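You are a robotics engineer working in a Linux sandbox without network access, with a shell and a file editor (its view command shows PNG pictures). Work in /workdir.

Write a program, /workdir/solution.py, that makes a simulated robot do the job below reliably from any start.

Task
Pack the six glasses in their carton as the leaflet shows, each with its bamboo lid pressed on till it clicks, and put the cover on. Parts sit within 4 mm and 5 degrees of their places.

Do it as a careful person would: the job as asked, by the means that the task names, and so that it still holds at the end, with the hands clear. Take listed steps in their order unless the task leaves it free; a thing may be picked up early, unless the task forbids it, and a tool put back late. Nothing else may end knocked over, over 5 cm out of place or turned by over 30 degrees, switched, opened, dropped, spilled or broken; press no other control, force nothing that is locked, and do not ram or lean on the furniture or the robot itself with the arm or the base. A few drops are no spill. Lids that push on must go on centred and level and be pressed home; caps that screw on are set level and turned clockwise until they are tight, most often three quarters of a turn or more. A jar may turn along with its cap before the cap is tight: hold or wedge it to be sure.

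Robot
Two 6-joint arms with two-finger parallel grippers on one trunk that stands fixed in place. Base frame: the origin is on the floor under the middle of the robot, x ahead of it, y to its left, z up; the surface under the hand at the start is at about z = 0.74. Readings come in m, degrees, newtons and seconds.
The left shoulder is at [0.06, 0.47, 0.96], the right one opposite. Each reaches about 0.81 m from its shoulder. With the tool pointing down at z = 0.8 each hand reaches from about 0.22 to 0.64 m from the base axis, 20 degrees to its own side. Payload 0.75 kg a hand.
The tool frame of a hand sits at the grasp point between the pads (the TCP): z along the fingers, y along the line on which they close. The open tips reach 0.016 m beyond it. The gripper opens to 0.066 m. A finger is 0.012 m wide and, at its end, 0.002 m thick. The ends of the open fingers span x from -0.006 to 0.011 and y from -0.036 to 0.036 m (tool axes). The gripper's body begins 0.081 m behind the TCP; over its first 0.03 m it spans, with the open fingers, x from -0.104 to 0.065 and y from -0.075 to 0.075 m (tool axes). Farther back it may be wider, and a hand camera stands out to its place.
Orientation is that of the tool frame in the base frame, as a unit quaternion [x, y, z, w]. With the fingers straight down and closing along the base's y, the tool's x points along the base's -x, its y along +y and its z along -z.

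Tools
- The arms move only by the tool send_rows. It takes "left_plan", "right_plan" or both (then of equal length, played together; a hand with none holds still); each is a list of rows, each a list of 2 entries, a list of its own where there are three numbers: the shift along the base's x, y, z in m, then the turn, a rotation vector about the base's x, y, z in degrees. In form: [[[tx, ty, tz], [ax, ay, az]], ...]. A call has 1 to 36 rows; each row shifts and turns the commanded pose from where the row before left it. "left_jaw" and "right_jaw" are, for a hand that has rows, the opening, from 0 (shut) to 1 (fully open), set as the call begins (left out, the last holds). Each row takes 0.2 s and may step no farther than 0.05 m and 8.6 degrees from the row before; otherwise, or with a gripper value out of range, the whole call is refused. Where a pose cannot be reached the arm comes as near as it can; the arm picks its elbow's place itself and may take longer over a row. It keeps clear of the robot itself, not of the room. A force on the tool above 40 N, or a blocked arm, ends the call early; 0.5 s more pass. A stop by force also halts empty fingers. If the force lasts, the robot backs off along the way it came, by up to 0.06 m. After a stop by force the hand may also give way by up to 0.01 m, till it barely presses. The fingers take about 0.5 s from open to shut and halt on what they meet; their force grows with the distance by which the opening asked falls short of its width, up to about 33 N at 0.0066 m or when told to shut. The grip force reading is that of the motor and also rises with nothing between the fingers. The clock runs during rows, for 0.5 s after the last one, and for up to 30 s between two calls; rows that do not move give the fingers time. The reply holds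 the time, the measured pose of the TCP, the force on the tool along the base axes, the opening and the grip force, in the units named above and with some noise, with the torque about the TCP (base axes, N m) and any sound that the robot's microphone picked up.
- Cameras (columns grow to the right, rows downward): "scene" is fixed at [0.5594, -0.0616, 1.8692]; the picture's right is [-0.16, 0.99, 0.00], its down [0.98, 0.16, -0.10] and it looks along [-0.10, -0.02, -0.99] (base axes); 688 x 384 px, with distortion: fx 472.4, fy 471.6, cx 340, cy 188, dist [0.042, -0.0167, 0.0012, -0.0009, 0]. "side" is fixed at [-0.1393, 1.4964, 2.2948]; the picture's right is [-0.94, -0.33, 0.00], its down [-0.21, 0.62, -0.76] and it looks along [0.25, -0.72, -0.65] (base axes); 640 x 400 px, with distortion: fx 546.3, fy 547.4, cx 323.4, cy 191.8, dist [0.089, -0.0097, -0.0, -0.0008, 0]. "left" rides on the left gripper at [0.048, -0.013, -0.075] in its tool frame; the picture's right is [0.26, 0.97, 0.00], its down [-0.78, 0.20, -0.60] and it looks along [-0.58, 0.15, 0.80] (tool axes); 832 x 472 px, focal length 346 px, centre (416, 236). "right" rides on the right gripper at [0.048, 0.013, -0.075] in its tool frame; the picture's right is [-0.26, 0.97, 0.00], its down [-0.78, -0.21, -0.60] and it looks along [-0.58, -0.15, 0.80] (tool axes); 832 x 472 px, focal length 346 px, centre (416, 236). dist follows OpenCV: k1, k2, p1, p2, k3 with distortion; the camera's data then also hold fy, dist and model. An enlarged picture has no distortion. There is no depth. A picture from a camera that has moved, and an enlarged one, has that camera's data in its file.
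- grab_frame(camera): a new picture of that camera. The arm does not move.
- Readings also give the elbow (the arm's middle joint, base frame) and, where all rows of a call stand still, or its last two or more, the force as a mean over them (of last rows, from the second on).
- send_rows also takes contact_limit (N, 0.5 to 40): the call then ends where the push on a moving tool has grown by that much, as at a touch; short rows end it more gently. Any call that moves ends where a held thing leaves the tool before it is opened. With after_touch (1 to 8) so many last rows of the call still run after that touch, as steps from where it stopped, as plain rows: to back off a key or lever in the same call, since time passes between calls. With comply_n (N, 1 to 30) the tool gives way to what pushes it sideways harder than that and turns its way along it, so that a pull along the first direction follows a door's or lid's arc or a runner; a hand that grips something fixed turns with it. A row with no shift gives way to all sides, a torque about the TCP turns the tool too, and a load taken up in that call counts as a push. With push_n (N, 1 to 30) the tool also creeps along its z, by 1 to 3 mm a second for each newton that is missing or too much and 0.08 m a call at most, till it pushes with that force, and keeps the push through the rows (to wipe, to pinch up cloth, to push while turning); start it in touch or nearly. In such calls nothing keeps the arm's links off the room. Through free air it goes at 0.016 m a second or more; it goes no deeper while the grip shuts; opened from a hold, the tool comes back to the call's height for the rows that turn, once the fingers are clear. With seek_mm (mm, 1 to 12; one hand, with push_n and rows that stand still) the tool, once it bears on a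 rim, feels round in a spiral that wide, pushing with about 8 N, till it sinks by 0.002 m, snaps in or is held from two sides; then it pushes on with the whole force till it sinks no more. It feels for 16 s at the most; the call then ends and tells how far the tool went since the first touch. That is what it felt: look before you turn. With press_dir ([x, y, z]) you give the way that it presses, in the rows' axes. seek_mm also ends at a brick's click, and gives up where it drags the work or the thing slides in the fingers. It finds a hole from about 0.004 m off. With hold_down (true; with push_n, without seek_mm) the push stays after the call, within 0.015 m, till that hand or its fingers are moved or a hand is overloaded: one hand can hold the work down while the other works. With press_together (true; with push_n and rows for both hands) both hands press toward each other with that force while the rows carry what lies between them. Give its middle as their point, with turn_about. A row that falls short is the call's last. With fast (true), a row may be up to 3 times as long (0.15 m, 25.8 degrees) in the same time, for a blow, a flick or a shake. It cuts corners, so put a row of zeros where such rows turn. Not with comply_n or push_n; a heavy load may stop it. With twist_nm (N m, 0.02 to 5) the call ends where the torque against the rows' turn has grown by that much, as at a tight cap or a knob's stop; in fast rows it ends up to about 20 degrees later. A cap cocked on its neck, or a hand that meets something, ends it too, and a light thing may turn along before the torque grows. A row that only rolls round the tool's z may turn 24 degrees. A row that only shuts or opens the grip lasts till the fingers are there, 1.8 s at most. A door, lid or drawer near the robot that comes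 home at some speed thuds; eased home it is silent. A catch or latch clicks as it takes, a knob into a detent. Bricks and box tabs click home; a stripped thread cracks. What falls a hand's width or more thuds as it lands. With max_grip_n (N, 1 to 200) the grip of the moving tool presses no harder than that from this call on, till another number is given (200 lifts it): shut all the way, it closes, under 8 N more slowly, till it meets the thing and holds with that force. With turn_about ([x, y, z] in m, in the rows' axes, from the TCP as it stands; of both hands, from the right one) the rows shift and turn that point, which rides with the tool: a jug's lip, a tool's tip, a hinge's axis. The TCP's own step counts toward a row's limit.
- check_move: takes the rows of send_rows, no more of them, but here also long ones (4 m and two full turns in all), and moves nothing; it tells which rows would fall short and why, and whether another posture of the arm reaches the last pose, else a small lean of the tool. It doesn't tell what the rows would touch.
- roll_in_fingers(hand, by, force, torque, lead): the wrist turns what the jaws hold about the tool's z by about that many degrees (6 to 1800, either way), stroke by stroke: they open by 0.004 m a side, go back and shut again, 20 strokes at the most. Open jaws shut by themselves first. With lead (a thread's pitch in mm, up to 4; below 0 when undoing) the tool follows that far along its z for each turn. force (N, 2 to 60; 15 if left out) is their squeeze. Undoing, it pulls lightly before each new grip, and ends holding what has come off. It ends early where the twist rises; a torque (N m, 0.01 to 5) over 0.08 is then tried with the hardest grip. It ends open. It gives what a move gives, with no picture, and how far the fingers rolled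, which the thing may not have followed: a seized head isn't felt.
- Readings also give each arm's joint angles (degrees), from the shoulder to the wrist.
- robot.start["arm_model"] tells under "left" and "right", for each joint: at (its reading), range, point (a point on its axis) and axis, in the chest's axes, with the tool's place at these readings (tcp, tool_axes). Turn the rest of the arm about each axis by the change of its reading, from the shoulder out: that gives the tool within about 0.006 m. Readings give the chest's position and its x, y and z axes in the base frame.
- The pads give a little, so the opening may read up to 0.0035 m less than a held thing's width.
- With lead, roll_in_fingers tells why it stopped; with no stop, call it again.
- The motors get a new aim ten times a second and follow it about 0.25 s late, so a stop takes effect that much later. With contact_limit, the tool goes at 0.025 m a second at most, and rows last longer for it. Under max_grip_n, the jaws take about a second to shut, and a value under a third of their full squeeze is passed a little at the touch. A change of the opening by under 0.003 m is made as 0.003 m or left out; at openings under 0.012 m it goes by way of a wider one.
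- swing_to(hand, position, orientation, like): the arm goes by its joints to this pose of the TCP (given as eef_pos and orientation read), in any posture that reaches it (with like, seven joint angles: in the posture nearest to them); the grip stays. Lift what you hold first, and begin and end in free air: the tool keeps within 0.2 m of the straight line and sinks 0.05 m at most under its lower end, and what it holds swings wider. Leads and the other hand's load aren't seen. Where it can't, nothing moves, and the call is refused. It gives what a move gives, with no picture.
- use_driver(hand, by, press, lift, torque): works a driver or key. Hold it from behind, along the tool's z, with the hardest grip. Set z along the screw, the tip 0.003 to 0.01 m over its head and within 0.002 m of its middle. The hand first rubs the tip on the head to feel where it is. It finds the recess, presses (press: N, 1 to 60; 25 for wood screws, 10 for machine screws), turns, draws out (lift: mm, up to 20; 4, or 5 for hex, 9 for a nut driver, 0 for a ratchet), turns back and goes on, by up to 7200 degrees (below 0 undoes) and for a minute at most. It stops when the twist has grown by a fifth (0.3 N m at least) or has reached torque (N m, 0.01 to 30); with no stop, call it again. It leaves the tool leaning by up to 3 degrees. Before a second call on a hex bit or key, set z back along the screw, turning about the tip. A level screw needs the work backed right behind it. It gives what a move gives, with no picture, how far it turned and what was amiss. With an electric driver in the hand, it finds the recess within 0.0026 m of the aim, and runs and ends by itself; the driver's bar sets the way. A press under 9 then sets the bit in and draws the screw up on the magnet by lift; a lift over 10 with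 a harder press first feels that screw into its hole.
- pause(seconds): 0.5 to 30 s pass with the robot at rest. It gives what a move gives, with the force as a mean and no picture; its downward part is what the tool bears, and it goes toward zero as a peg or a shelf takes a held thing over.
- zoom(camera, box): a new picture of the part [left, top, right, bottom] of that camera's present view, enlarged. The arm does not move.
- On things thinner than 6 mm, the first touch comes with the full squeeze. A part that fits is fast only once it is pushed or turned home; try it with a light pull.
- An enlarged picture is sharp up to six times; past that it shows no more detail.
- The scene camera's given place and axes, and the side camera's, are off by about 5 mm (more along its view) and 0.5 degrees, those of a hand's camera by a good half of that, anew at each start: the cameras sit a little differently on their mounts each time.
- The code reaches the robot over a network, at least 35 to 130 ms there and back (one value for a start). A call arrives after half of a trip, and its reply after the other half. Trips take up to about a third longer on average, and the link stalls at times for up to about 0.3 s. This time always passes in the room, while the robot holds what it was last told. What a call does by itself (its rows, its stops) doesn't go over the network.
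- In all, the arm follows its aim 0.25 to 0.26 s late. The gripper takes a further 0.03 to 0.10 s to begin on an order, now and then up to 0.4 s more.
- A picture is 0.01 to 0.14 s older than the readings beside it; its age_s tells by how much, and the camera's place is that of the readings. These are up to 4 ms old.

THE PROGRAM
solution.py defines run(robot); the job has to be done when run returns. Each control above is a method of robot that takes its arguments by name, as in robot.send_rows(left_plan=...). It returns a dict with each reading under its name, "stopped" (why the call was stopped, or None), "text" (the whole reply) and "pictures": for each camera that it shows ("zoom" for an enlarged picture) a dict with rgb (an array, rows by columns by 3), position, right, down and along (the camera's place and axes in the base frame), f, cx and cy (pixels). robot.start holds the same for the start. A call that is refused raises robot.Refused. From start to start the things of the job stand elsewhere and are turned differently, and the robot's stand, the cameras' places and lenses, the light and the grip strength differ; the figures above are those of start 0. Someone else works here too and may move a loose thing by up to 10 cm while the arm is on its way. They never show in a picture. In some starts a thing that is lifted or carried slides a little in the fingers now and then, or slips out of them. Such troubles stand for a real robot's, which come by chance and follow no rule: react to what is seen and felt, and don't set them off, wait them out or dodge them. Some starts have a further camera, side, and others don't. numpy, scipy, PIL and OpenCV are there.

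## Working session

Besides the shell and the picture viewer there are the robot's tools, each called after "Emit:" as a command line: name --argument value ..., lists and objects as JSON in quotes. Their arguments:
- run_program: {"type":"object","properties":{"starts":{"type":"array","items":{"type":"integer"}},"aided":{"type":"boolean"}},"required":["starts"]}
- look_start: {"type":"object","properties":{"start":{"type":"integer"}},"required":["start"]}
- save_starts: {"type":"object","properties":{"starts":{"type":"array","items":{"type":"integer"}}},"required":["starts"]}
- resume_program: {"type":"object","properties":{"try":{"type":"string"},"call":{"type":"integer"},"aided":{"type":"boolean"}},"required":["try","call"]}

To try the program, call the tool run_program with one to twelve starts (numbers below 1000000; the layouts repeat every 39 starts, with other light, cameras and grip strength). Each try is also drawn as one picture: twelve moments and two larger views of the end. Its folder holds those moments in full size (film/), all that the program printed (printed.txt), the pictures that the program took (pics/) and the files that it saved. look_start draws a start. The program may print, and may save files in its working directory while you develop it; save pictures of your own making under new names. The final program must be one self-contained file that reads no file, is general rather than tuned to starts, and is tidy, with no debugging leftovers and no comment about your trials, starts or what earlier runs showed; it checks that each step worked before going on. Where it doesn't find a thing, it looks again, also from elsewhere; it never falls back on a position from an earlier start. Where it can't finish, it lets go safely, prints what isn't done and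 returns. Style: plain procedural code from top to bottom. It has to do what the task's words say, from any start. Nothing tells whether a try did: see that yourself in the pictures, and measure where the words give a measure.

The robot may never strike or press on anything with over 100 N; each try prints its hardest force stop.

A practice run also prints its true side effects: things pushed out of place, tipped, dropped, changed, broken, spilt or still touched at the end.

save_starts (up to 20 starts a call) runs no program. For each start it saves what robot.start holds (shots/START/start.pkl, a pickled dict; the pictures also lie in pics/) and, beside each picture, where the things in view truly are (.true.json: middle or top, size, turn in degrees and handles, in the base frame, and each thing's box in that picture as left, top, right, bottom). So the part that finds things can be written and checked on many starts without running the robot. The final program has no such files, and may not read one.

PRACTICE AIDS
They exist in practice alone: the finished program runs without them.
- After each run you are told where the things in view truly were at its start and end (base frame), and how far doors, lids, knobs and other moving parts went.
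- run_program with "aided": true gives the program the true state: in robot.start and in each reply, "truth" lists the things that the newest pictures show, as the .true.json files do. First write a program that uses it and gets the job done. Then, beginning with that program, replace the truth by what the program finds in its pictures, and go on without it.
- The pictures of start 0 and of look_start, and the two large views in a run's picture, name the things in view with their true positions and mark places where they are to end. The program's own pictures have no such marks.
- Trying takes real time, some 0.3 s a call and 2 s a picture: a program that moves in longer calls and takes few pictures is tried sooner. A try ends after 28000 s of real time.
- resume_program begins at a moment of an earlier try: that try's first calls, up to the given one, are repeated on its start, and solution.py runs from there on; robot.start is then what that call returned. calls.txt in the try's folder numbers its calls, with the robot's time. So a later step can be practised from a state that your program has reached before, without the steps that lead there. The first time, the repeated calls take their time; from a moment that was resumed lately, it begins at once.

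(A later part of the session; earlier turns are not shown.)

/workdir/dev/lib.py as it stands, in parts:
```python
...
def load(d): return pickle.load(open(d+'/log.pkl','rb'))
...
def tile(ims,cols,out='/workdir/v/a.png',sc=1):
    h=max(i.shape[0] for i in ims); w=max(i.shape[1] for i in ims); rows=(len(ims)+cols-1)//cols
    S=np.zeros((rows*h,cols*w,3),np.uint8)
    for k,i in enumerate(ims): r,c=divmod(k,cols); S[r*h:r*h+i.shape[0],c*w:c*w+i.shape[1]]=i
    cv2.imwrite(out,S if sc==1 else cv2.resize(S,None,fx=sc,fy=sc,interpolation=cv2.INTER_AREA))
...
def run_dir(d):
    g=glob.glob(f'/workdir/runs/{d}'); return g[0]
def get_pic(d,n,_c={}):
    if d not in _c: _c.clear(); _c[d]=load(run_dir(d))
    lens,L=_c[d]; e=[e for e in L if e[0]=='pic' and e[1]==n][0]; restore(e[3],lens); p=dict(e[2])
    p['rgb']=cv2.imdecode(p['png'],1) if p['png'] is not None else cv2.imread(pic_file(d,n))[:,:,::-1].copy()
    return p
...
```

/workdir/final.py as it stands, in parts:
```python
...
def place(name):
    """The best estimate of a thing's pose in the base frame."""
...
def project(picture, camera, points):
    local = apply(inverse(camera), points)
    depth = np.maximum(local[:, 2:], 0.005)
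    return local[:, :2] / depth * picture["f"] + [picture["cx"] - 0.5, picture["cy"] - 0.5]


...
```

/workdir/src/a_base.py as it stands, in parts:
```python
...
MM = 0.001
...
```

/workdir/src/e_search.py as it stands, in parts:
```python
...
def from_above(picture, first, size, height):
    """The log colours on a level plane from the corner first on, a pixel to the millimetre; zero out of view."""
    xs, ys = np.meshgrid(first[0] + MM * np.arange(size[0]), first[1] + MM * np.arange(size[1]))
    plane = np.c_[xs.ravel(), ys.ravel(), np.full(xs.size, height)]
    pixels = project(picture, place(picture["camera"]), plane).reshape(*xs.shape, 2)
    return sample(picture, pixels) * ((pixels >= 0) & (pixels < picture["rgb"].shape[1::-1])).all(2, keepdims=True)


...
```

```bash
cd /workdir && cat src/h_steps.py
```

```text
# ---------------------------------------------------------------- looking

def snap(hand, names):
    """A picture from a hand's camera, enlarged where the named things fill only a part of it."""
    lens, camera = STATE["lens"][hand], place(hand + " camera")
    size = np.array(lens["rgb"].shape[1::-1])
    corners = np.vstack([apply(place(name), THINGS[name]["shape"]["corners"]) for name in names])
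    pixels = np.clip(project(lens, camera, corners), 0, size)
    sharpest = np.linalg.norm(corners.mean(0) - camera[:3, 3]) / lens["f"] / (0.35 * MM)
    scale = min(sharpest, *(size / (np.ptp(pixels, axis=0) + 40)))
    if scale < 1.25:
        return grabbed(hand)
    first = np.clip((pixels.min(0) + pixels.max(0) - size / scale) / 2, 0, size - size / scale)
    picture = zoomed(hand, [*first, *(first + size / scale)])
    note("picture", picture)  # DEV
    return picture


def look(hands, names):
    """Fits the named things to new pictures from these hands. Tells of each if it is there; None if it is hidden."""
    pictures = [snap(hand, names) for hand in hands]
    names = sorted(names, key=lambda name: THINGS[name]["kind"] == "glass")        # glass is the easiest to mistake
    shares = [follow(name, pictures) for name in names]
    trace(" look", *hands, *["%s:%s" % (n, "-" if s is None else "%.2f" % s) for n, s in zip(names, shares)])  # DEV
    return {name: None if share is None else bool(share >= 0.55) for name, share in zip(names, shares)}


def go(hand, goal, rise=0.0, drop=0.0):
    """Takes a hand, with what it holds, round all obstacles to drop above the goal."""
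    load = held_by(hand)
    points = THINGS[hand]["shape"]["points"]
    if load:
        points = np.vstack([points, apply(local_pose(load), THINGS[load]["shape"]["points"])])
    poses = lowest_way(hand, place(hand), goal, points, obstacles({hand, load}), rise, drop)
    if poses is None:
        raise Mishap(f"the {hand} hand has no free way")
    move(hand, poses)


def park(hand):
    rest = tool_pose([0.22, 0.72 * SIDE[hand], 1.08])
    if apart(place(hand), rest)[0] > 0.05:
        go(hand, rest, rise=np.clip(0.96 - place(hand)[2, 3], 0, 0.1))


def park_both():
    """Parks the hands; the left one waits if the right one is in its way."""
    with suppress(Mishap):
        park("left")
    park("right")
    park("left")


def watch(hand, target):
    """Sets a hand's camera to look at a place in the carton from the side of its own shoulder."""
    point = np.r_[0.6 * target[:2, 3] + 0.4 * place("carton")[:2, 3], TABLE_Z + 0.1]
    view = best_view(hand, point, heading(point - shoulder(hand)), 25, 0.35)
    if STATE["reply"][hand + "_width"] < 0.06:
        set_jaw(hand, 0.066)
    if apart(view, place(hand))[0] > 0.025:
        go(hand, view)


def missing():
    return [name for kind in KINDS for name in names_of(kind) if not THINGS[name]["known"] and kind != "leaflet"]


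def find_missing():
    """Searches with the scene camera, the arms out of its way, and then with the hands' cameras."""
    low, high = (0.2, -0.7), (0.85, 0.62)
    park_both()
    search(wide_picture("scene", low, high), low, high)
    for x, y in ((0.4, 0.35), (0.4, 0.05), (0.62, 0.3), (0.3, 0.55)):
        for hand in SIDE:
            if missing() and held_by(hand) is None:
                point = np.array([x, y * SIDE[hand], 0.8])
                go(hand, best_view(hand, point, heading(point - shoulder(hand)), 0, 0.35))
                search(grabbed(hand), point[:2] - 0.2, point[:2] + 0.2)
                park(hand)
    if missing():
        raise Mishap("cannot find: " + ", ".join(missing()))


def check_things():
    """Makes sure that the loose things still stand where they did, and finds those that do not."""
    if not missing():
        loose = loose_things(HANDLING)
        outlines = np.vstack([footprint(name)[:, 0] * MM for name in loose])
        picture, before = wide_picture("scene", outlines.min(0), outlines.max(0)), saved_filter()
        shares = []  # DEV
        for name in loose:
            doubt(name, 1.5)
            share = fit(name, [picture])
            restore_filter(before)
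            THINGS[name]["known"] = share is None or share > 0.4
            shares.append("%s:%s" % (name[:2] + name[-1], "-" if share is None else "%.0f" % (100 * share)))  # DEV
        trace("check", *shares, "MISSING" * bool(missing()))  # DEV
    if missing():
        find_missing()


def calibrate(hand):
    """Looks at the carton and its neighbours from several sides, which shows how the arm's readings are off."""
    confirmed = 0
    for swing, tilt, distance in ((0, 10, 0.33), (40, 30, 0.27), (-40, 30, 0.27), (0, 0, 0.22)):
        point = apply(place("carton"), (0, 0, 0.06))
        go(hand, best_view(hand, point, heading(point - shoulder(hand)) + swing, tilt, distance))
        picture = grabbed(hand)
        shares = [fit(name, [picture]) for name in (hand, "carton", "cover", "long divider", *names_of("lid"))]
        trace("calibrate", hand, *["-" if s is None else "%.2f" % s for s in shares])  # DEV
        confirmed += (shares[1] or 0) >= 0.55
    park(hand)
    if confirmed < 3:
        raise Mishap(f"the {hand} hand does not see the carton where it should be")


# ---------------------------------------------------------------- taking and putting

def feet_error(name, target):
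    """How far the foot of a thing is off its target pose: sideways and in height, at its worst corners."""
    corners = THINGS[name]["shape"]["corners"]
    feet = corners[corners[:, 2] < 2.5 * MM]
    error = apply(place(name), feet) - apply(target, feet)
    return np.linalg.norm(error[:, :2], axis=1).max(), error[:, 2].max()


def holds(plan):
    """Whether the fingers stand as far apart as the planned grip should keep them."""
    width = STATE["reply"][plan["hand"] + "_width"]
    return max(plan["width"] - 4.5 * MM, 0.7 * MM) < width < plan["width"] + 2.5 * MM


def take(name, plan):
    """Grips a thing, looking at it on the way in."""
    hand, grip, expected = plan["hand"], plan["grip"], place(name)
    set_jaw(hand, 0.066)
    go(hand, backed(expected @ grip))
    for distance in (0.036, 0):
        if not look([hand], [name])[name] or apart(place(name), expected)[0] > 0.015:
            THINGS[name]["known"] = THINGS[name]["parent"] is not None
            raise Mishap(f"the {name} is not where it was")
        if abs(STATE["reply"][hand + "_width"] - plan["wide"]) > 0.004 and distance == 0:
            set_jaw(hand, plan["wide"])
        for _ in range(4):
            glide(hand, backed(place(name) @ grip, distance))
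            error = (inverse(backed(place(name) @ grip, distance)) @ place(hand))[:3, 3]
            if np.abs(error / (1.5, 1.2, 1.8)).max() < MM:
                break
    trace(" at grip", ((inverse(place(name) @ grip) @ place(hand))[:3, 3] / MM).round(1))  # DEV
    set_jaw(hand, 0, HANDLING[THINGS[name]["kind"]]["squeeze"])
    trace(" width %.1f" % (STATE["reply"][hand + "_width"] / MM), STATE["reply"][hand + "_grip_force"])  # DEV
    if not holds(plan):
        let_go(hand, plan["wide"])
        raise Mishap(f"the {name} is not in the fingers")
    if THINGS[name]["kind"] not in (*FREE_STANDING, "carton") and not THINGS[name]["parent"]:
        STATE["holders"].append(footprint(name))        # what kept it upright stays on the tray
    slip = inverse(place(hand)) @ place(name) @ grip
    reset(name, pose(turn(turn_vector(slip[:3, :3]) * [0, 1, 0]), slip[:3, 3] * [1, 0, 1]) @ inverse(grip), hand, 1)
    STATE["clicks"] = 0


def let_go(hand, opening):
    """Stops pressing, opens the fingers no wider than there is room for, and draws them back."""
    play(hand, [STATE["joints"][hand] + STATE["lead"][hand][:, 0]])
    set_jaw(hand, opening)
    glide(hand, backed(place(hand), 0.06))
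    set_jaw(hand, 0.066)


def target_of(plan, height=0.0):
    """The pose at this height over the place to which a plan leads, moved aside by the plan's present aim."""
    base = place(plan["parent"]) if plan["parent"] else np.eye(4)
    return raised(base @ pose(position=(*plan["aim"], 0)) @ plan["target"], height)


def tool_for(name, plan, height):
    """The tool pose that holds the thing at this height over its target."""
    return target_of(plan, height) @ inverse(local_pose(name))


def lineage(name):
    """The things in which a thing sits, outermost first, and the thing itself."""
    return lineage(THINGS[name]["parent"]) + [name] if name else []


def inspect(name, plan):
    """Looks at a held thing and, with both hands' cameras, at what it goes into. Returns whether it was seen."""
    doubt(name, 0.2)
    seen = look(SIDE if plan["parent"] else [plan["hand"]], lineage(plan["parent"]) + [name])
    trace("  off %.1f height %.1f lean %.1f" % (*np.array(feet_error(name, target_of(plan))) / MM, lean(place(name))),  # DEV
          "Fz", resistance(plan["hand"]), "slip", (apply(local_pose(name) @ plan["grip"], PAD) - PAD) / MM,  # DEV
          np.degrees(turn_vector((local_pose(name) @ plan["grip"])[:3, :3])))  # DEV
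    if not holds(plan):
        raise Mishap(f"the {name} has left the tool")
    if plan["parent"] and seen["carton"] is False:
        raise Mishap("the carton is not where it was")
    return seen[name]


def line_up(name, plan, height, tries):
    """Brings a held thing right over its target, at this height."""
    for _ in range(tries):
        glide(plan["hand"], tool_for(name, plan, height), 0.005)
        if feet_error(name, target_of(plan))[0] < MM:
            inspect(name, plan)
            if feet_error(name, target_of(plan))[0] < 1.2 * MM:
                return


def lift_off(name, plan, height):
    """Lifts a thing that has caught to this height over its target. A glass is twisted, lest it drag a divider up."""
    hand = plan["hand"]
    if THINGS[name]["kind"] == "glass":
        loose = target_of(plan, feet_error(name, target_of(plan))[1] + 1.5 * MM)
        twisted = [loose @ pose(about_z(angle)) @ inverse(local_pose(name)) for angle in (20, -20)]
        glide(hand, max(twisted, key=lambda tool: ease(hand, tool)), 0.004)
    glide(hand, raised(place(hand), max(height - feet_error(name, target_of(plan))[1], 0) + 2 * MM), 0.005)
    doubt(name, 1)
    inspect(name, plan)


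def lower(name, plan):
    """Lowers a held thing in short steps past every rim; a glass keeps a berth to the dividers meanwhile.

    Where the thing is held up, it is lifted off, lined up again and tried a little to the side.
    """
    hand, kind = plan["hand"], THINGS[name]["kind"]
    rims = np.array(HANDLING[kind]["rims"]) * MM
    stops = list(rims + 4 * MM)
    berth = 1.5 * np.sign(plan["target"][:2, 3].round(3)) * (kind == "glass")
    sidesteps = [(0, 0), (0, 0), (1, 1), (-1, -1), (1, -1), (-1, 1), (2, 0), (-2, 0), (0, 2), (0, -2)]
    level, stalls = stops[0], 0
    for _ in range(60):
        plan["aim"] = (1.2 * np.array(sidesteps[0]) + berth) * MM
        if level in stops:
            line_up(name, plan, level, 6 if level == stops[0] else 3)
        height = feet_error(name, target_of(plan))[1]
        if height < rims[-1] - 3 * MM:
            plan["aim"] -= berth * MM
        if height < 7 * MM:
            plan["aim"] = np.zeros(2)
            return
        passing = any(abs(height - stop) < 5 * MM for stop in stops) or level in stops
        ahead = [stop for stop in stops if stop < min(level, height - 2 * MM)]
        level = max(height - (9 if passing or stalls else 14) * MM, 3 * MM, *ahead)
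        glide(hand, tool_for(name, plan, level), 0.004)
        if passing:
            inspect(name, plan)
        reached = feet_error(name, target_of(plan))[1]
        borne = resistance(hand) > 3 or (resistance(hand) > 1 and np.abs(reached - rims).min() < 1.2 * MM)
        stalls = stalls + 1 + borne if reached - level > max(3.5 * MM, 0.5 * (height - level)) else 0
        if stalls: trace("  stall", stalls, "%.1f to %.1f reached %.1f" % (height / MM, level / MM, reached / MM), resistance(hand))  # DEV
        if stalls >= 2:
            level, stalls = min([stop for stop in stops if stop > reached + MM], default=stops[0]), 0
            lift_off(name, plan, level)
            sidesteps.pop(0)
            if not sidesteps:
                break
        elif stalls:
            level = reached
    raise Mishap(f"the {name} does not go in")


def put(name, plan):
    """Carries a held thing to its target, sets it down and lets go."""
    hand, parent = plan["hand"], plan["parent"]
    plan["aim"] = np.zeros(2)
    glide(hand, pulled_in(hand, raised(place(hand), 0.035)))
    if not holds(plan):
        raise Mishap(f"the {name} has left the tool")
    look([hand], [name])
    go(hand, tool_for(name, plan, 0), drop=plan["drop"])
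    if parent:
        watch(OTHER[hand], target_of(plan))
    if not inspect(name, plan) and parent:
        raise Mishap(f"the {name} cannot be made out in the fingers")
    if parent:
        lower(name, plan)
    else:
        glide(hand, tool_for(name, plan, 5 * MM))
    proud = 2 * MM * bool(parent and THINGS[name]["kind"] == "lid")       # a lid is only laid on for now
    for force in (0, 1.5, 4) if proud else (1.5, 4, 8) if parent else (1.5, 3):
        glide(hand, tool_for(name, plan, proud), 0.004, push=force, point=place(name)[:3, 3])
        trace("  push", force, np.array(feet_error(name, target_of(plan))) / MM, resistance(hand))  # DEV
        inspect(name, plan)
        if feet_error(name, target_of(plan))[1] < proud + 2.5 * MM:
            break
    if parent and feet_error(name, target_of(plan))[1] > proud + 4 * MM:
        raise Mishap(f"the {name} does not go all the way down")
    if parent:
        reset(name, inverse(place(parent)) @ place(name), parent, 1.5)
    else:
        reset(name, standing(name, place(name)), None, 2)
    let_go(hand, plan["narrow"])
    confirm(name, plan)


def confirm(name, plan):
    """Looks at a thing that has been let go; if need be, once more from elsewhere."""
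    hands = SIDE if plan["parent"] else [plan["hand"]]
    if not look(hands, lineage(name))[name]:
        point = apply(place(name), (0, 0, KINDS[THINGS[name]["kind"]]["top"] * MM))
        go(plan["hand"], best_view(plan["hand"], point, heading(point - shoulder(plan["hand"])), 0, 0.22))
        if not look([plan["hand"]], lineage(name))[name]:
            THINGS[name].update(parent=None, known=False)
            raise Mishap(f"the {name} is not where it was let go")
    trace("placed", name, "off %.1f height %.1f lean %.1f" % (*np.array(feet_error(name, target_of(plan))) / MM, lean(place(name))))  # DEV


def lose(name, plan):
    """Frees the hand after a thing has slipped out. Over its target, it may have fallen into place."""
    over_target = feet_error(name, target_of(plan))[0] < 0.01
    THINGS[name].update(parent=None, known=False)
    let_go(plan["hand"], plan["narrow"])
    if over_target:
        reset(name, plan["target"], plan["parent"], 2)
        confirm(name, plan)


def carry(name, plan):
    """Makes a planned move. A thing that will not go to its target is put back where it was."""
    hand = plan["hand"]
    back = dict(plan, parent=THINGS[name]["parent"], target=local_pose(name), drop=max(plan["drop"], 0.04))
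    if plan["parent"] and not STATE["failures"]:
        watch(OTHER[hand], target_of(plan))
    reaching = apply(backed(place(name) @ plan["grip"]), gripper_shape(66)["points"])
    crowded = clearance(reaching, obstacles(set(THINGS) - {OTHER[hand]}), 0.05) < 0.05
    if crowded or STATE["failures"] or not plan["parent"]:
        park(OTHER[hand])
    take(name, plan)
    for attempt, goal in enumerate((plan, plan, plan, back, back)):
        try:
            if attempt == 2:
                park_both()
                check_things()
            if attempt:
                doubt(hand, 1.5)
                doubt(name, 3)
            put(name, goal)
            if goal is plan:
                return
            raise Mishap(f"the {name} had to be put back")
        except Mishap as mishap:
            trace("MISHAP in carry", mishap, STATE["reply"][hand + "_width"])  # DEV
            if held_by(hand) and ("left the tool" in str(mishap) or not holds(plan)):
                lose(name, goal)
            if held_by(hand) is None:
                raise
    raise Unfinished(f"the {name} can be neither put in its place nor put back")


def press_home(lid, plan):
    """Presses on the middle of a lid with the fingertips, harder each time, until it has clicked."""
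    hand, top = plan["hand"], apply(place(lid), (0, 0, KINDS["lid"]["top"] * MM))
    rotation = (target_of(plan) @ plan["grip"])[:3, :3]
    touch = pose(rotation, top - rotation @ np.array([8 if plan["tilt"] else 3, 0, 15.5]) * MM)
    set_jaw(hand, 0.02)
    go(hand, touch, drop=0.025)
    glide(hand, raised(touch, 0.005))
    clicks = STATE["clicks"]
    for force in (13, 21) if clicks else (13, 21, 27, 31):
        glide(hand, touch, 0.004, push=force, point=top)
        trace("  press", force, ((inverse(touch) @ place(hand))[:3, 3] / MM).round(1), STATE["reply"][hand + "_contact_force"])  # DEV
        if STATE["clicks"] > clicks:
            break
    glide(hand, raised(touch, 0.04))
    if not STATE["clicks"]:
        raise Mishap(f"the {lid} has not clicked")


def set_down(hand):
    """Lowers what a hand still holds until something bears it, and lets go."""
    for _ in range(40):
        if resistance(hand) > 3:
            break
        glide(hand, raised(place(hand), -0.01))
    THINGS[held_by(hand)].update(parent=None, known=False)
    let_go(hand, 0.066)
```

```bash
cd /workdir && cat src/i_job.py dev/devlog.py dev/m1.py dev/m5.py dev/lib.py
```

```text
# ---------------------------------------------------------------- the job

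def in_carton(x, y, z=4, yaw=0):
    return pose(about_z(yaw), np.array([x, y, z]) * MM)


CELLS = [(-63, 18), (0, 18), (0, -45), (-63, -45), (63, 18), (63, -45)]
ON_GLASS = pose(position=(0, 0, 0.103))

# the leaflet's steps; a lid goes on the glass that stands at its place
PACKING = ([("long divider", in_carton(0, -13.5))]
           + [("short divider", in_carton(x, -13.5, yaw=90)) for x in (-31.5, 31.5)]
           + [("straw box", in_carton(-14.5, 63)), ("brush tube", in_carton(80, 63))]
           + [(kind, in_carton(x, y)) for kind in ("glass", "lid") for x, y in CELLS]
           + [("cover", in_carton(0, 0, 55))])


def set_aside(name):
    """Moves a thing to a free spot within easy reach."""
    targets = [option for rank, spot in enumerate(free_spots(name))
               for option in alike(THINGS[name]["kind"], spot, -0.04 * rank)[::2]]
    plan = plan_move(name, targets)
    if plan is None:
        raise Mishap(f"the {name} cannot be moved")
    carry(name, plan)


def bring_carton():
    """Clears the packing place and moves the carton there, in several goes where one grip will not do."""
    for _ in range(4):
        goal, now = packing_place(), place("carton")
        distance, angle = apart(now, goal)
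        if distance < 0.012 and angle < 8:
            return
        for name in names_of("glass") + names_of("lid"):
            if depth_in(footprint("carton", goal), place(name)[:2, 3]) > -0.06:
                set_aside(name)
        scene, targets = obstacles({"carton", "room", *SIDE}), []
        for share in (0, 0.5):
            for spin in range(-180, 180, 45):
                target = pose(about_z(spin) @ goal[:3, :3], goal[:3, 3] + share * (now[:3, 3] - goal[:3, 3]))
                gain = (distance - apart(target, goal)[0]) / 0.05 + (angle - abs(spin)) / 45
                if clearance(apply(target, THINGS["carton"]["shape"]["points"]), scene, 0.008) >= 0.008 and gain > 0:
                    targets.append((target, gain + 2 * (share == spin == 0)))
        plan = plan_move("carton", targets)
        if plan is None:
            break
        carry("carton", plan)
    raise Mishap("the carton cannot be brought within reach of both hands")


def thing_at(kind, target, parent):
    """The thing of this kind that has been put at or near the target in the frame of parent, or None."""
    return next((name for name in names_of(kind) if THINGS[name]["parent"] == parent
                 and np.linalg.norm((local_pose(name) - target)[:2, 3]) < 0.025), None)


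def seated(name, target):
    """Whether a thing is down in its place and upright."""
    error = (local_pose(name) - target)[:3, 3] / MM
    proud = 5.5 if THINGS[name]["kind"] == "lid" else 4
    return np.linalg.norm(error[:2]) < 5.5 and error[2] < proud and lean(local_pose(name)) < 6


def handy(name, plan):
    """Whether there is a plan, and it does not take a far thing with a slanting grip."""
    return plan and (plan["tilt"] <= 30 or np.hypot(*(place(name)[:3, 3] - shoulder(plan["hand"]))[:2]) < 0.66)


def plan_packing(kind, target, parent):
    """The thing to take for a place, the nearest handy one first, and the plan for it or None."""
    misplaced = thing_at(kind, target, parent)
    loose = loose_things([kind])
    if not (misplaced or loose):
        raise Mishap(f"no {kind} is left to take")
    for name in [misplaced] if misplaced else sorted(loose, key=lambda name: place(name)[0, 3]):
        plan = plan_move(name, alike(kind, target), parent)
        if handy(name, plan):
            break
    return name, plan


def pack(kind, target):
    """Puts a thing of this kind in its place, unless one sits there already; a lid is then pressed home."""
    parent, plan = "carton", None
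    if kind == "lid":
        parent, target = thing_at("glass", target, "carton"), ON_GLASS
    name = thing_at(kind, target, parent)
    if not (name and seated(name, target)):
        name, plan = plan_packing(kind, target, parent)
        neighbour = None if plan else in_the_way(name, alike(kind, target), parent)
        if neighbour or kind in FREE_STANDING and not (handy(name, plan) or plan and STATE["failures"] > 1):
            set_aside(neighbour or name)
            name, plan = plan_packing(kind, target, parent)
        if plan is None:
            raise Mishap(f"no grip takes the {name} to its place")
        carry(name, plan)
        if not seated(name, target):
            raise Mishap(f"the {name} does not sit right")
    if kind == "lid":
        plan = plan or plan_move(name, alike(kind, target), parent)
        if plan is None:
            raise Mishap(f"no hand reaches the {name} to press it")
        press_home(name, plan)


def persist(step, *arguments):
    """Does a step, with a fresh look at the table before each of its few tries."""
    for failures in range(6):
        STATE["failures"] = failures
        try:
            if failures:
                park_both()
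            check_things()
            return step(*arguments)
        except Mishap as mishap:
            trace("MISHAP", mishap)  # DEV
            trouble = str(mishap)
    raise Unfinished(trouble)


def clear_hands():
    for hand in SIDE:
        try:
            if held_by(hand):
                set_down(hand)
            park(hand)
        except Mishap as mishap:
            print(f"The {hand} hand is not out of the way: {mishap}")


def run(robot):
    start_filter(robot)
    start_servo()
    to_do = list(PACKING)
    try:
        for hand in SIDE:
            persist(calibrate, hand)
        persist(bring_carton)
        while to_do:
            persist(pack, *to_do[0])
            to_do.pop(0)
        print("All is packed, the lids have clicked and the cover is on.")
    except Unfinished as trouble:
        print(f"Stopped: {trouble}. Not in place:", ", ".join(kind for kind, _ in to_do))
    clear_hands()


import pickle, time, os
cv2.setNumThreads(1)
np.set_printoptions(precision=2,suppress=True,linewidth=200)
LOG=[]; TRACE=open('trace.txt','w')
class Counting:
    def __init__(s,robot,n=0): s.robot=robot; s.n=n; s.start=robot.start; s.Refused=robot.Refused
    def __getattr__(s,k):
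        def f(**a):
            r=getattr(s.robot,k)(**a); s.n+=1
            if r.get('heard'): trace('SOUND',k,r['heard'])
            return r
        return f
def trace(*a):
    print('%4d %5.0f'%(STATE['robot'].n,STATE['reply']['time']),*a,file=TRACE,flush=True)
def note(what,*a):
    if what=='call':
        LOG.append(('call',STATE['robot'].n,a[0],{k:v for k,v in a[1].items() if 'plan' not in k},{k:v for k,v in a[2].items() if k not in('pictures','truth')},{h:place(h) for h in SIDE},dict(STATE.get('command',{}))))
        keys=STATE.setdefault('keys',set(a[2])|{'pictures'})
        extra=None
        snd=[l for l in a[2]['text'].splitlines() if any(w in l.lower() for w in('sound','click','thud','heard','microph'))]
        if extra: trace('SOUND',extra)
    elif what=='move': LOG.append(('move',STATE['robot'].n)+a)
    elif what=='picture':
        p={k:v for k,v in a[0].items() if k not in('log','rgb')}
        p['png']=cv2.imencode('.png',a[0]['rgb'],[cv2.IMWRITE_PNG_COMPRESSION,1])[1] if 'position' not in p else None
        LOG.append(('pic',STATE['robot'].n,p,snapshot()))
def snapshot():
    S={k:(v.copy() if hasattr(v,'copy') else v) for k,v in STATE.items() if k not in('robot','lens','reply')}
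    S['reply']={k:v for k,v in STATE['reply'].items() if k not in('pictures','text','arm_model')}
    import copy
    return copy.deepcopy((S,{n:{k:v for k,v in t.items() if k!='shape'} for n,t in THINGS.items()}))
def checkpoint(label):
    pickle.dump((STATE['robot'].n,snapshot(),STATE['lens']),open(f'ck_{label}.pkl','wb')); trace('=====',label)
def restore(snap,lens):
    import copy
    S,T=copy.deepcopy(snap); STATE.update({'holders':[],**S}); STATE['lens']=lens; THINGS.clear(); THINGS.update(T)
    for n,t in T.items(): t['shape']=KINDS[t['kind']]['shape'] if t['kind'] in KINDS else room_shape(200) if n=='room' else gripper_shape(round(S['reply'][n+'_width']/MM*2)/2) if n in SIDE else None
def save(): pickle.dump((STATE.get('lens'),LOG),open('log.pkl','wb'))
def run(robot):
    robot=Counting(robot)
    steps=[('calibrate',lambda:[persist(calibrate,h) for h in SIDE]),('carton',lambda:persist(bring_carton))]
    labels=['long','short0','short1','straw','tube']+[f'{k}{i}' for k in('glass','lid') for i in range(6)]+['cover']
    steps+=[(l,lambda p=p:persist(pack,*p)) for l,p in zip(labels,PACKING)]+[('park',lambda:0)]
    if RESUME:
        n,snap_,lens=pickle.load(open(f'/workdir/runs/{RESUME[0]}/ck_{RESUME[1]}.pkl','rb')); robot.n=n; STATE['robot']=robot; restore(snap_,lens)
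        steps=steps[[l for l,_ in steps].index(RESUME[1]):]
    else:
        start_filter(robot); start_servo()
    try:
        try:
            for label,step in steps:
                checkpoint(label)
                if label==STOP: return
                step()
            print('DONE')
        except Unfinished as e: print('UNFINISHED',label,e); trace('UNFINISHED',e)
        clear_hands()
    finally: save(); print('cpu %.0f'%time.process_time(),'calls',robot.n)
def drop(name,rng,height=0.03):
    kind=THINGS[name]['kind']
    spots=free_spots(name)
    plan=plan_move(name,[o for s in spots[:4] for o in alike(kind,s)[::3]])
    if plan is None: return False
    hand=plan['hand']; park(OTHER[hand]); take(name,plan)
    glide(hand,pulled_in(hand,raised(place(hand),0.035)))
    points=np.vstack([THINGS[hand]['shape']['points'],apply(local_pose(name),THINGS[name]['shape']['points'])]); scene=obstacles({name,hand})
    for _ in range(300):
        sp=spots[rng.integers(len(spots))][:3,3]
        tool=tool_pose(sp+[0,0,0.07+0.0004*_],rng.uniform(-180,180),plan['tilt']+rng.choice([-1,1])*rng.uniform(48,60))
        tool=pose(position=np.r_[sp[:2]-apply(tool@local_pose(name),(0,0,0.056))[:2],0])@tool
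        if ease(hand,tool)>8 and ease(hand,backed(tool))>3 and clearance(apply(tool,points),scene)>0.012 and lowest_way(hand,place(hand),tool,points,scene): break
    else: raise Mishap('no drop pose')
    go(hand,tool); trace('DROP',name,place(name)[:3,3],'axis',heading(place(name)[:3,2]),lean(place(name)))
    THINGS[name].update(parent=None,known=False)
    set_jaw(hand,0.066); glide(hand,backed(place(hand),0.05))
    go(hand,tool_pose([0.22,0.72*SIDE[hand],1.08]),rise=0.08)
    return True
def run(robot):
    class Keep(Counting):
        def __getattr__(s,k):
            f=Counting.__getattr__(s,k)
            def g(**a):
                r=f(**a)
                if 'truth' in r and k in('zoom','grab_frame'): LOG.append(('truth',s.n,r['truth']))
                return r
            return g
    robot=Keep(robot); start_filter(robot); start_servo()
    rng=np.random.default_rng(int(abs(robot.start['left_eef_pos'][0])*1e5))
    try:
        persist(calibrate,'left'); persist(calibrate,'right')
        for name in sorted(names_of('glass'),key=lambda n:place(n)[0,3])[:3]:
            try: drop(name,rng)
            except Mishap as e: trace('MISHAP',e)
        park_both(); checkpoint('dropped')
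        wide_picture('scene',(0.2,-0.7),(0.85,0.62))
        T=call('grab_frame',camera='scene')['truth']
        for t in T:
            if t['name'] in('small can glass','brush tube') and t['centre'][2]<0.785:
                trace('TRUE',t['centre'],t['tilt']); P=np.array(t['centre']); hand='left' if P[1]>-0.05 else 'right'
                for swing,tilt,dist in ((0,0,0.25),(50,10,0.25),(-50,10,0.25)):
                    try: go(hand,best_view(hand,P,heading(P-shoulder(hand))+swing,tilt,dist),rise=0.0); grabbed(hand); reset('glass 1',pose(position=P-[0,0,0.056]),None,1); THINGS['glass 1']['known']=False; THINGS['glass 1']['shape']=shape_of([block((-70,70),(-70,70),(26,86),None)]); snap(hand,['glass 1'])
                    except Mishap as e: trace('MISHAP',e)
                park(hand)
    finally: save()
import glob,pickle,sys,time,types,os
for f in sorted(glob.glob('/workdir/src/[a-z]_*.py')): exec(compile(open(f).read(),f,'exec'))
np.set_printoptions(precision=3,suppress=True,linewidth=190)
def load(d): return pickle.load(open(d+'/log.pkl','rb'))
KN={'six-cell carton':'carton','carton cover':'cover','small can glass':'glass','small bamboo lid':'lid'}
def true_pose(t): return pose(about_z(t['yaw']),[*t['centre'][:2],t['foot_top_z'][0]])
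def from_truth(st,sig=None):
    n={}
    for t in st['truth']:
        k=KN.get(t['name'],t['name']); n[k]=n.get(k,0)+1
        add_thing(k if KINDS[k]['count']==1 else f'{k} {n[k]}',k,true_pose(t),spread((.4,.4,.05),(.02,.02,.4)) if sig is None else sig)
def draw(picture,names,sc=1,gamma=1):
    im=cv2.resize((255*(picture['rgb'][:,:,::-1]/255.)**gamma).astype(np.uint8),None,fx=sc,fy=sc,interpolation=cv2.INTER_CUBIC)
    for name in names:
        E=expected_edges(name,picture)
        if len(E['points'])==0: continue
        wh,w=seen_edges(picture,E,4); ok=(w*(np.abs(wh)<1.2)).max(1)>0.3
        for p,o,su in zip(E['pixels'],ok,E['sure']): cv2.circle(im,tuple(np.round(((p+0.5)*sc-0.5)*8).astype(int)),6,((0,255,0) if o else (0,0,255)) if su else ((255,255,0) if o else (255,0,255)),-1,cv2.LINE_AA,3)
    return im
def tile(ims,cols,out='/workdir/v/a.png',sc=1):
    h=max(i.shape[0] for i in ims); w=max(i.shape[1] for i in ims); rows=(len(ims)+cols-1)//cols
    S=np.zeros((rows*h,cols*w,3),np.uint8)
    for k,i in enumerate(ims): r,c=divmod(k,cols); S[r*h:r*h+i.shape[0],c*w:c*w+i.shape[1]]=i
    cv2.imwrite(out,S if sc==1 else cv2.resize(S,None,fx=sc,fy=sc,interpolation=cv2.INTER_AREA))
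def note(*a): pass
def trace(*a): print(*a)
_dl=open('/workdir/dev/devlog.py').read(); exec(_dl[_dl.index('def restore'):_dl.index('def save')])
def run_dir(d):
    g=glob.glob(f'/workdir/runs/{d}'); return g[0]
def get_pic(d,n,_c={}):
    if d not in _c: _c.clear(); _c[d]=load(run_dir(d))
    lens,L=_c[d]; e=[e for e in L if e[0]=='pic' and e[1]==n][0]; restore(e[3],lens); p=dict(e[2])
    p['rgb']=cv2.imdecode(p['png'],1) if p['png'] is not None else cv2.imread(pic_file(d,n))[:,:,::-1].copy()
    return p
def get_ck(d,label):
    n,snap_,lens=pickle.load(open(f'{run_dir(d)}/ck_{label}.pkl','rb')); restore(snap_,lens)
def pic_file(d,n):
    C=[int(l.split()[0]) for l in open(run_dir(d)+'/calls.txt') if l.split()[-1] in('zoom','grab_frame')]
    F=sorted([f for f in glob.glob(run_dir(d)+'/pics/*.png') if not os.path.basename(f).startswith('000')],key=lambda f:int(os.path.basename(f).split('_')[0]))
    return F[C.index(n)-len(C)]
def scatter(x,y,title='',w=400,h=300,c=None):
    im=np.full((h,w,3),255,np.uint8); x=np.array(x,float); y=np.array(y,float)
    lo=np.array([x.min(),y.min()]); sp=np.array([np.ptp(x),np.ptp(y)])+1e-9
    f=lambda a,b:(int(10+(a-lo[0])/sp[0]*(w-20)),int(h-20-(b-lo[1])/sp[1]*(h-40)))
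    cv2.line(im,f(0,lo[1]),f(0,lo[1]+sp[1]),(200,200,200)); cv2.line(im,f(lo[0],0),f(lo[0]+sp[0],0),(200,200,200))
    for i,(a,b) in enumerate(zip(x,y)): cv2.circle(im,f(a,b),2,(200,0,0) if c is None or not c[i] else (0,0,220),-1)
    cv2.putText(im,f'{title} x {lo[0]:.2f}..{lo[0]+sp[0]:.2f} y {lo[1]:.2f}..{lo[1]+sp[1]:.2f}',(3,13),0,0.45,(0,0,0)); return im
```

```bash
cd /workdir && for r in 035_start1 035_start4 035_start16 035_start21 035_start33 034_start3 034_start19; do echo == $r; grep -E "DROP|TRUE|MISHAP" runs/$r/trace.txt | cut -c1-150; done; cd dev; ls; cat t7.py | head -40
```

```text
== 035_start1
  45   104 DROP glass 2 [ 0.63 -0.03  0.78] axis 172.1046168980662 48.54223783499012
  59   146 DROP glass 4 [0.68 0.25 0.79] axis 132.56312665677083 48.69616582490878
  74   194 DROP glass 1 [0.49 0.35 0.78] axis -103.88150937492603 57.857212852425555
  87   204 TRUE [1.008, 0.457, 0.767] 90
  87   204 MISHAP no free place from which to look
  94   221 TRUE [0.481, 0.28, 0.773] 90
 104   240 TRUE [0.578, 0.039, 0.767] 90
== 035_start4
  45   113 DROP glass 3 [0.6  0.04 0.79] axis 160.94739509304202 51.417829618547316
  59   159 DROP glass 1 [0.49 0.25 0.79] axis -119.27793294579074 54.21701059703857
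  72   199 DROP glass 6 [0.53 0.27 0.78] axis -169.4977897821045 56.856680391302035
  85   209 TRUE [0.467, 0.273, 0.78] 81
  95   231 TRUE [0.49, 0.175, 0.772] 90
 105   253 TRUE [0.546, 0.087, 0.775] 81
== 035_start16
  52   114 DROP glass 4 [0.6  0.02 0.78] axis 159.93119000796392 47.78389455757229
  67   162 DROP glass 2 [0.48 0.28 0.78] axis 119.75841393558056 57.231252873926
  82   202 DROP glass 1 [0.46 0.17 0.78] axis 98.28225523659502 52.82574967756416
  98   214 TRUE [0.515, 0.029, 0.768] 90
 108   239 TRUE [0.445, 0.34, 0.772] 90
 118   258 TRUE [0.436, 0.24, 0.773] 90
== 035_start21
  52   108 DROP glass 4 [0.63 0.   0.78] axis 172.1613261346843 50.97762879330696
  66   151 DROP glass 2 [0.46 0.35 0.78] axis 89.53043675053249 58.85867720433246
  82   197 DROP glass 1 [0.55 0.31 0.78] axis -150.06027138676305 49.10915577725104
  98   207 TRUE [0.564, 0.029, 0.768] 90
 108   230 TRUE [0.456, 0.414, 0.778] 83
 118   247 TRUE [0.487, 0.271, 0.773] 90
== 035_start33
  46   115 DROP glass 3 [0.76 0.31 0.78] axis 141.08310163356546 53.142635884943296
  60   155 DROP glass 1 [0.53 0.19 0.79] axis 112.08080308776248 54.240630399603546
  74   198 DROP glass 2 [0.52 0.19 0.79] axis 97.87808097330097 51.51966716955322
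  87   210 TRUE [0.478, 0.235, 0.772] 90
  97   232 TRUE [0.546, 0.275, 0.773] 90
 107   253 TRUE [-7.858, 2.392, -59.99] 79
 107   253 MISHAP no free place from which to look
 107   253 MISHAP no free place from which to look
 107   253 MISHAP no free place from which to look
== 034_start3
  67   147 MISHAP the left hand has no free way
== 034_start19
  60   136 MISHAP the left hand has no free way
  88   189 MISHAP the left hand has not got to where it was sent
017_start0.npy
017_start28.npy
a5.py
a6.py
a7.py
a8.py
b1.py
b2.py
b3.py
b4.py
b5.py
c1.py
c2.py
c3.py
c4.py
c5.py
c6.py
devlog.py
e1.py
e2.py
e3.py
e4.py
e5.py
e6.py
e7.py
exp.sh
kin.py
lib.py
m1.py
m2.py
m3.py
m4.py
m5.py
mot.py
ov.py
ra.py
rp.py
s1.py
s2.py
s3.py
s4.py
s5.py
s6.py
s7.py
s8.py
sumr.py
t.py
t1.py
t2.py
t3.py
t4.py
t5.py
t6.py
t7.py
t8.py
util.py
vis0.py
x1.py
from lib import *
import lib
lib.trace=lambda *a:0
for d in sys.argv[1:]:
    d=os.path.basename(d); lens,L=load(run_dir(d)); n=[e[1] for e in L if e[0]=='pic'][0]
    p=get_pic(d,n); t=time.time(); search(p,(0.2,-0.7),(0.85,0.62)); print(d,missing(),THINGS['leaflet']['known'],'%.1fs'%(time.time()-t),flush=True)
```

```bash
cd /workdir/dev && cat > f1.py <<'E'
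from lib import *
for d in ['035_start1','035_start4','035_start16','035_start21','035_start33']:
    lens,L=load(run_dir(d))
    n0=pickle.load(open(run_dir(d)+'/ck_dropped.pkl','rb'))[0]
    print(d,n0,[(e[1],e[2]['camera'][0],'w' if e[2]['png'] is not None else '') for e in L if e[0]=='pic' and e[1]>n0])
    T=[e for e in L if e[0]=='truth'][-1]
    for e in L:
        if e[0]=='truth' and e[1]>n0:
            for t in e[2]:
                if t['name']=='small can glass' and t['centre'][2]<0.785: print(t)
            break
E
python3 f1.py | cut -c1-420
```

```text
035_start1 77 [(86, 's', 'w'), (89, 'l', ''), (90, 'l', ''), (92, 'l', ''), (93, 'l', ''), (96, 'l', ''), (97, 'l', ''), (99, 'l', ''), (100, 'l', ''), (102, 'l', ''), (103, 'l', ''), (106, 'l', ''), (107, 'l', ''), (109, 'l', ''), (110, 'l', ''), (112, 'l', ''), (113, 'l', '')]
{'name': 'small can glass', 'centre': [1.008, 0.457, 0.767], 'size': [0.056, 0.056, 0.112], 'yaw': 17.0, 'tilt': 90, 'foot_top_z': [0.735, 0.8]}
{'name': 'small can glass', 'centre': [0.481, 0.28, 0.773], 'size': [0.056, 0.056, 0.112], 'yaw': -14.0, 'tilt': 90, 'foot_top_z': [0.736, 0.811]}
{'name': 'small can glass', 'centre': [0.578, 0.039, 0.767], 'size': [0.056, 0.056, 0.112], 'yaw': 80.0, 'tilt': 90, 'foot_top_z': [0.735, 0.8]}
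035_start4 75 [(84, 's', 'w'), (87, 'l', ''), (88, 'l', ''), (90, 'l', ''), (91, 'l', ''), (93, 'l', ''), (94, 'l', ''), (97, 'l', ''), (98, 'l', ''), (100, 'l', ''), (101, 'l', ''), (103, 'l', ''), (104, 'l', ''), (107, 'l', ''), (108, 'l', ''), (110, 'l', ''), (111, 'l', ''), (113, 'l', ''), (114, 'l', '')]
{'name': 'small can glass', 'centre': [0.467, 0.273, 0.78], 'size': [0.056, 0.056, 0.112], 'yaw': -92.0, 'tilt': 81, 'foot_top_z': [0.733, 0.827]}
{'name': 'small can glass', 'centre': [0.49, 0.175, 0.772], 'size': [0.056, 0.056, 0.112], 'yaw': 150.0, 'tilt': 90, 'foot_top_z': [0.74, 0.805]}
{'name': 'small can glass', 'centre': [0.546, 0.087, 0.775], 'size': [0.056, 0.056, 0.112], 'yaw': 55.0, 'tilt': 81, 'foot_top_z': [0.728, 0.822]}
035_start16 85 [(97, 's', 'w'), (100, 'l', ''), (101, 'l', ''), (103, 'l', ''), (104, 'l', ''), (106, 'l', ''), (107, 'l', ''), (110, 'l', ''), (111, 'l', ''), (113, 'l', ''), (114, 'l', ''), (116, 'l', ''), (117, 'l', ''), (120, 'l', ''), (121, 'l', ''), (123, 'l', ''), (124, 'l', ''), (126, 'l', ''), (127, 'l', '')]
{'name': 'small can glass', 'centre': [0.515, 0.029, 0.768], 'size': [0.056, 0.056, 0.112], 'yaw': 69.0, 'tilt': 90, 'foot_top_z': [0.733, 0.803]}
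{'name': 'small can glass', 'centre': [0.445, 0.34, 0.772], 'size': [0.056, 0.056, 0.112], 'yaw': 36.0, 'tilt': 90, 'foot_top_z': [0.74, 0.805]}
{'name': 'small can glass', 'centre': [0.436, 0.24, 0.773], 'size': [0.056, 0.056, 0.112], 'yaw': 22.0, 'tilt': 90, 'foot_top_z': [0.736, 0.81]}
035_start21 85 [(97, 's', 'w'), (100, 'l', ''), (101, 'l', ''), (103, 'l', ''), (104, 'l', ''), (106, 'l', ''), (107, 'l', ''), (110, 'l', ''), (111, 'l', ''), (113, 'l', ''), (114, 'l', ''), (116, 'l', ''), (117, 'l', ''), (120, 'l', ''), (121, 'l', ''), (123, 'l', ''), (124, 'l', ''), (126, 'l', ''), (127, 'l', '')]
{'name': 'small can glass', 'centre': [0.564, 0.029, 0.768], 'size': [0.056, 0.056, 0.112], 'yaw': 87.0, 'tilt': 90, 'foot_top_z': [0.729, 0.807]}
{'name': 'small can glass', 'centre': [0.456, 0.414, 0.778], 'size': [0.056, 0.056, 0.112], 'yaw': 0.0, 'tilt': 83, 'foot_top_z': [0.739, 0.818]}
{'name': 'small can glass', 'centre': [0.487, 0.271, 0.773], 'size': [0.056, 0.056, 0.112], 'yaw': -59.0, 'tilt': 90, 'foot_top_z': [0.735, 0.811]}
035_start33 77 [(86, 's', 'w'), (89, 'l', ''), (90, 'l', ''), (92, 'l', ''), (93, 'l', ''), (95, 'l', ''), (96, 'l', ''), (99, 'l', ''), (100, 'l', ''), (102, 'l', ''), (103, 'l', ''), (105, 'l', ''), (106, 'l', '')]
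{'name': 'small can glass', 'centre': [0.478, 0.235, 0.772], 'size': [0.056, 0.056, 0.112], 'yaw': -7.0, 'tilt': 90, 'foot_top_z': [0.734, 0.811]}
{'name': 'small can glass', 'centre': [0.546, 0.275, 0.773], 'size': [0.056, 0.056, 0.112], 'yaw': 23.0, 'tilt': 90, 'foot_top_z': [0.736, 0.81]}
{'name': 'small can glass', 'centre': [-7.858, 2.392, -59.99], 'size': [0.056, 0.056, 0.112], 'yaw': -14.0, 'tilt': 79, 'foot_top_z': [-60.038, -59.941]}
```

```bash
cd /workdir/dev && cat > f2.py <<'E'
from lib import *
CASES={'035_start1':(86,[([0.481,0.28,0.773],[96,99,102]),([0.578,0.039,0.767],[106,109,112])]),
'035_start4':(84,[([0.467,0.273,0.78],[87,90,93]),([0.49,0.175,0.772],[97,100,103]),([0.546,0.087,0.775],[107,110,113])]),
'035_start16':(97,[([0.515,0.029,0.768],[100,103,106]),([0.445,0.34,0.772],[110,113,116]),([0.436,0.24,0.773],[120,123,126])]),
'035_start21':(97,[([0.564,0.029,0.768],[100,103,106]),([0.456,0.414,0.778],[110,113,116]),([0.487,0.271,0.773],[120,123,126])]),
'035_start33':(86,[([0.478,0.235,0.772],[89,92,95]),([0.546,0.275,0.773],[99,102,105])]),
'033_start141':(543,[([0.549,0.215,0.773],[])])}
def topv(p,P,half=90,sc=2):
    first=np.array(P[:2])-half*MM
    c=from_above(p,first,(2*half,2*half),P[2]); im=np.clip(np.exp(c)-12,0,255)
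    im=(255*(im/max(np.percentile(im,99),1)).clip(0,1)**0.8).astype(np.uint8)[:,:,::-1]
    return cv2.resize(im,None,fx=sc,fy=sc,interpolation=cv2.INTER_CUBIC)
if __name__=='__main__':
    ims=[]
    for d,(w,G) in CASES.items():
        p=get_pic(d,w)
        for P,_ in G: ims.append(topv(p,P,80))
    tile(ims,5)
E
python3 f2.py
```

```text
(no output)
```

View /workdir/v/a.png

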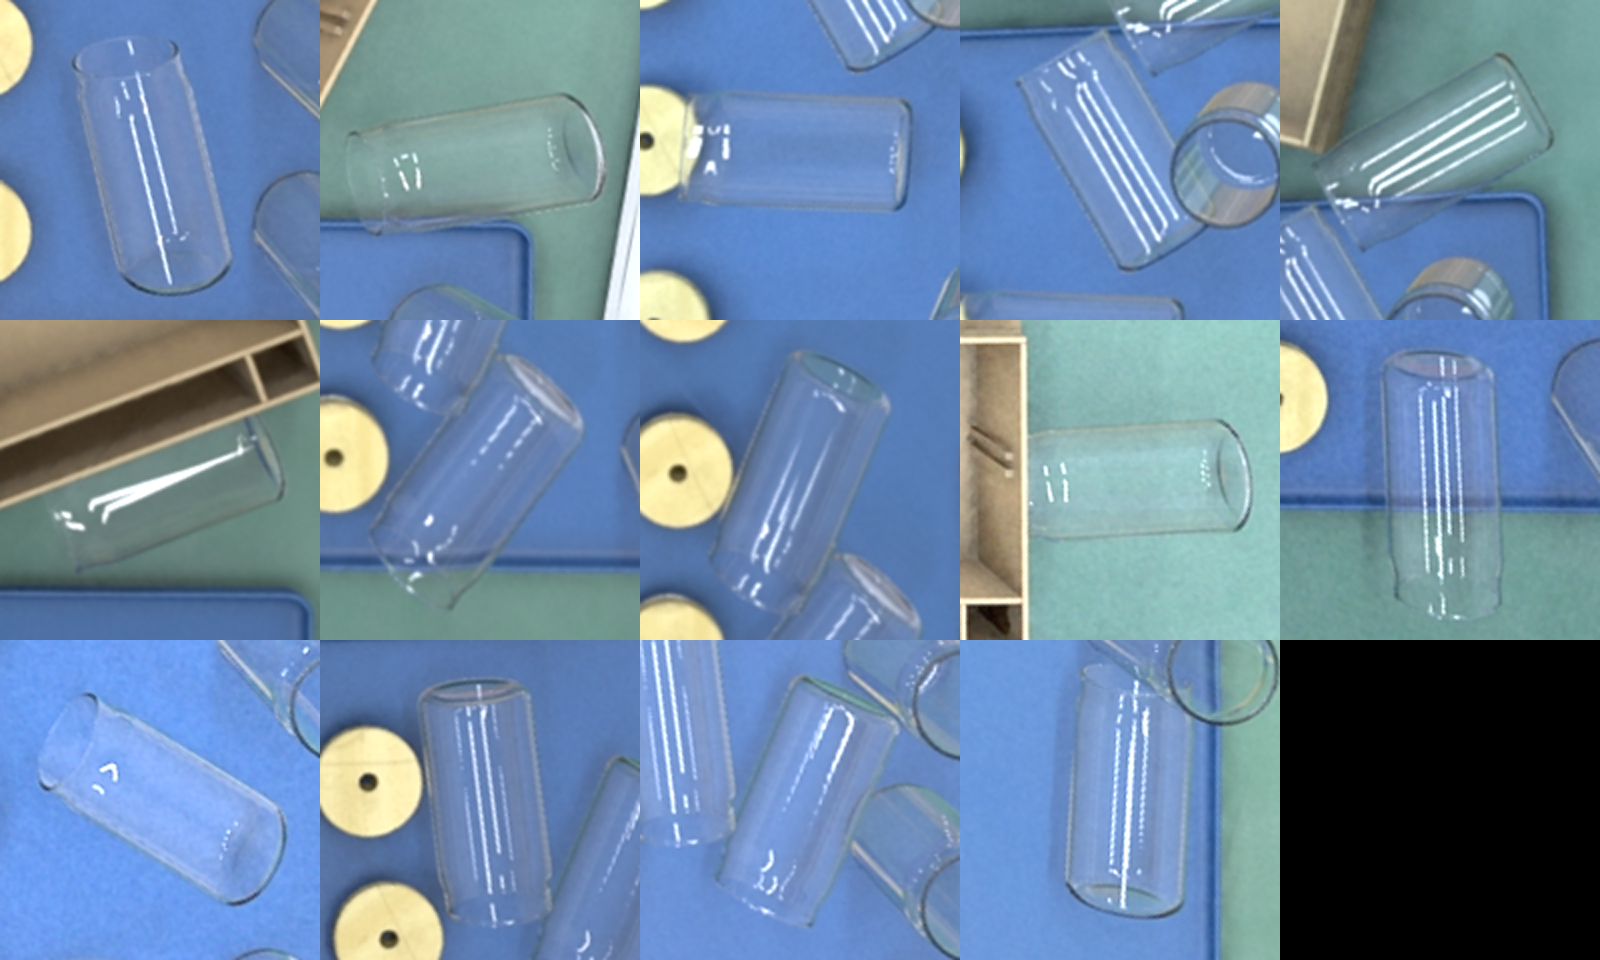

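```bash
cd /workdir/dev && cat > f3.py <<'E'
from f2 import *
ims=[]
for d,(w,G) in CASES.items():
    for P,ns in G:
        if ns:
            p=get_pic(d,ns[0]+1); c=project(p,place(p['camera']),np.array([P]))[0]
            k=0.25/p['f']*1000; h=int(85/k*1.0)
            im=cv2.getRectSubPix(p['rgb'][:,:,::-1].copy(),(2*h,2*h),tuple(map(float,c))); ims.append(cv2.resize(im,(400,400),interpolation=cv2.INTER_AREA))
tile(ims[:12],4)
E
python3 f3.py
```

```text
(no output)
```

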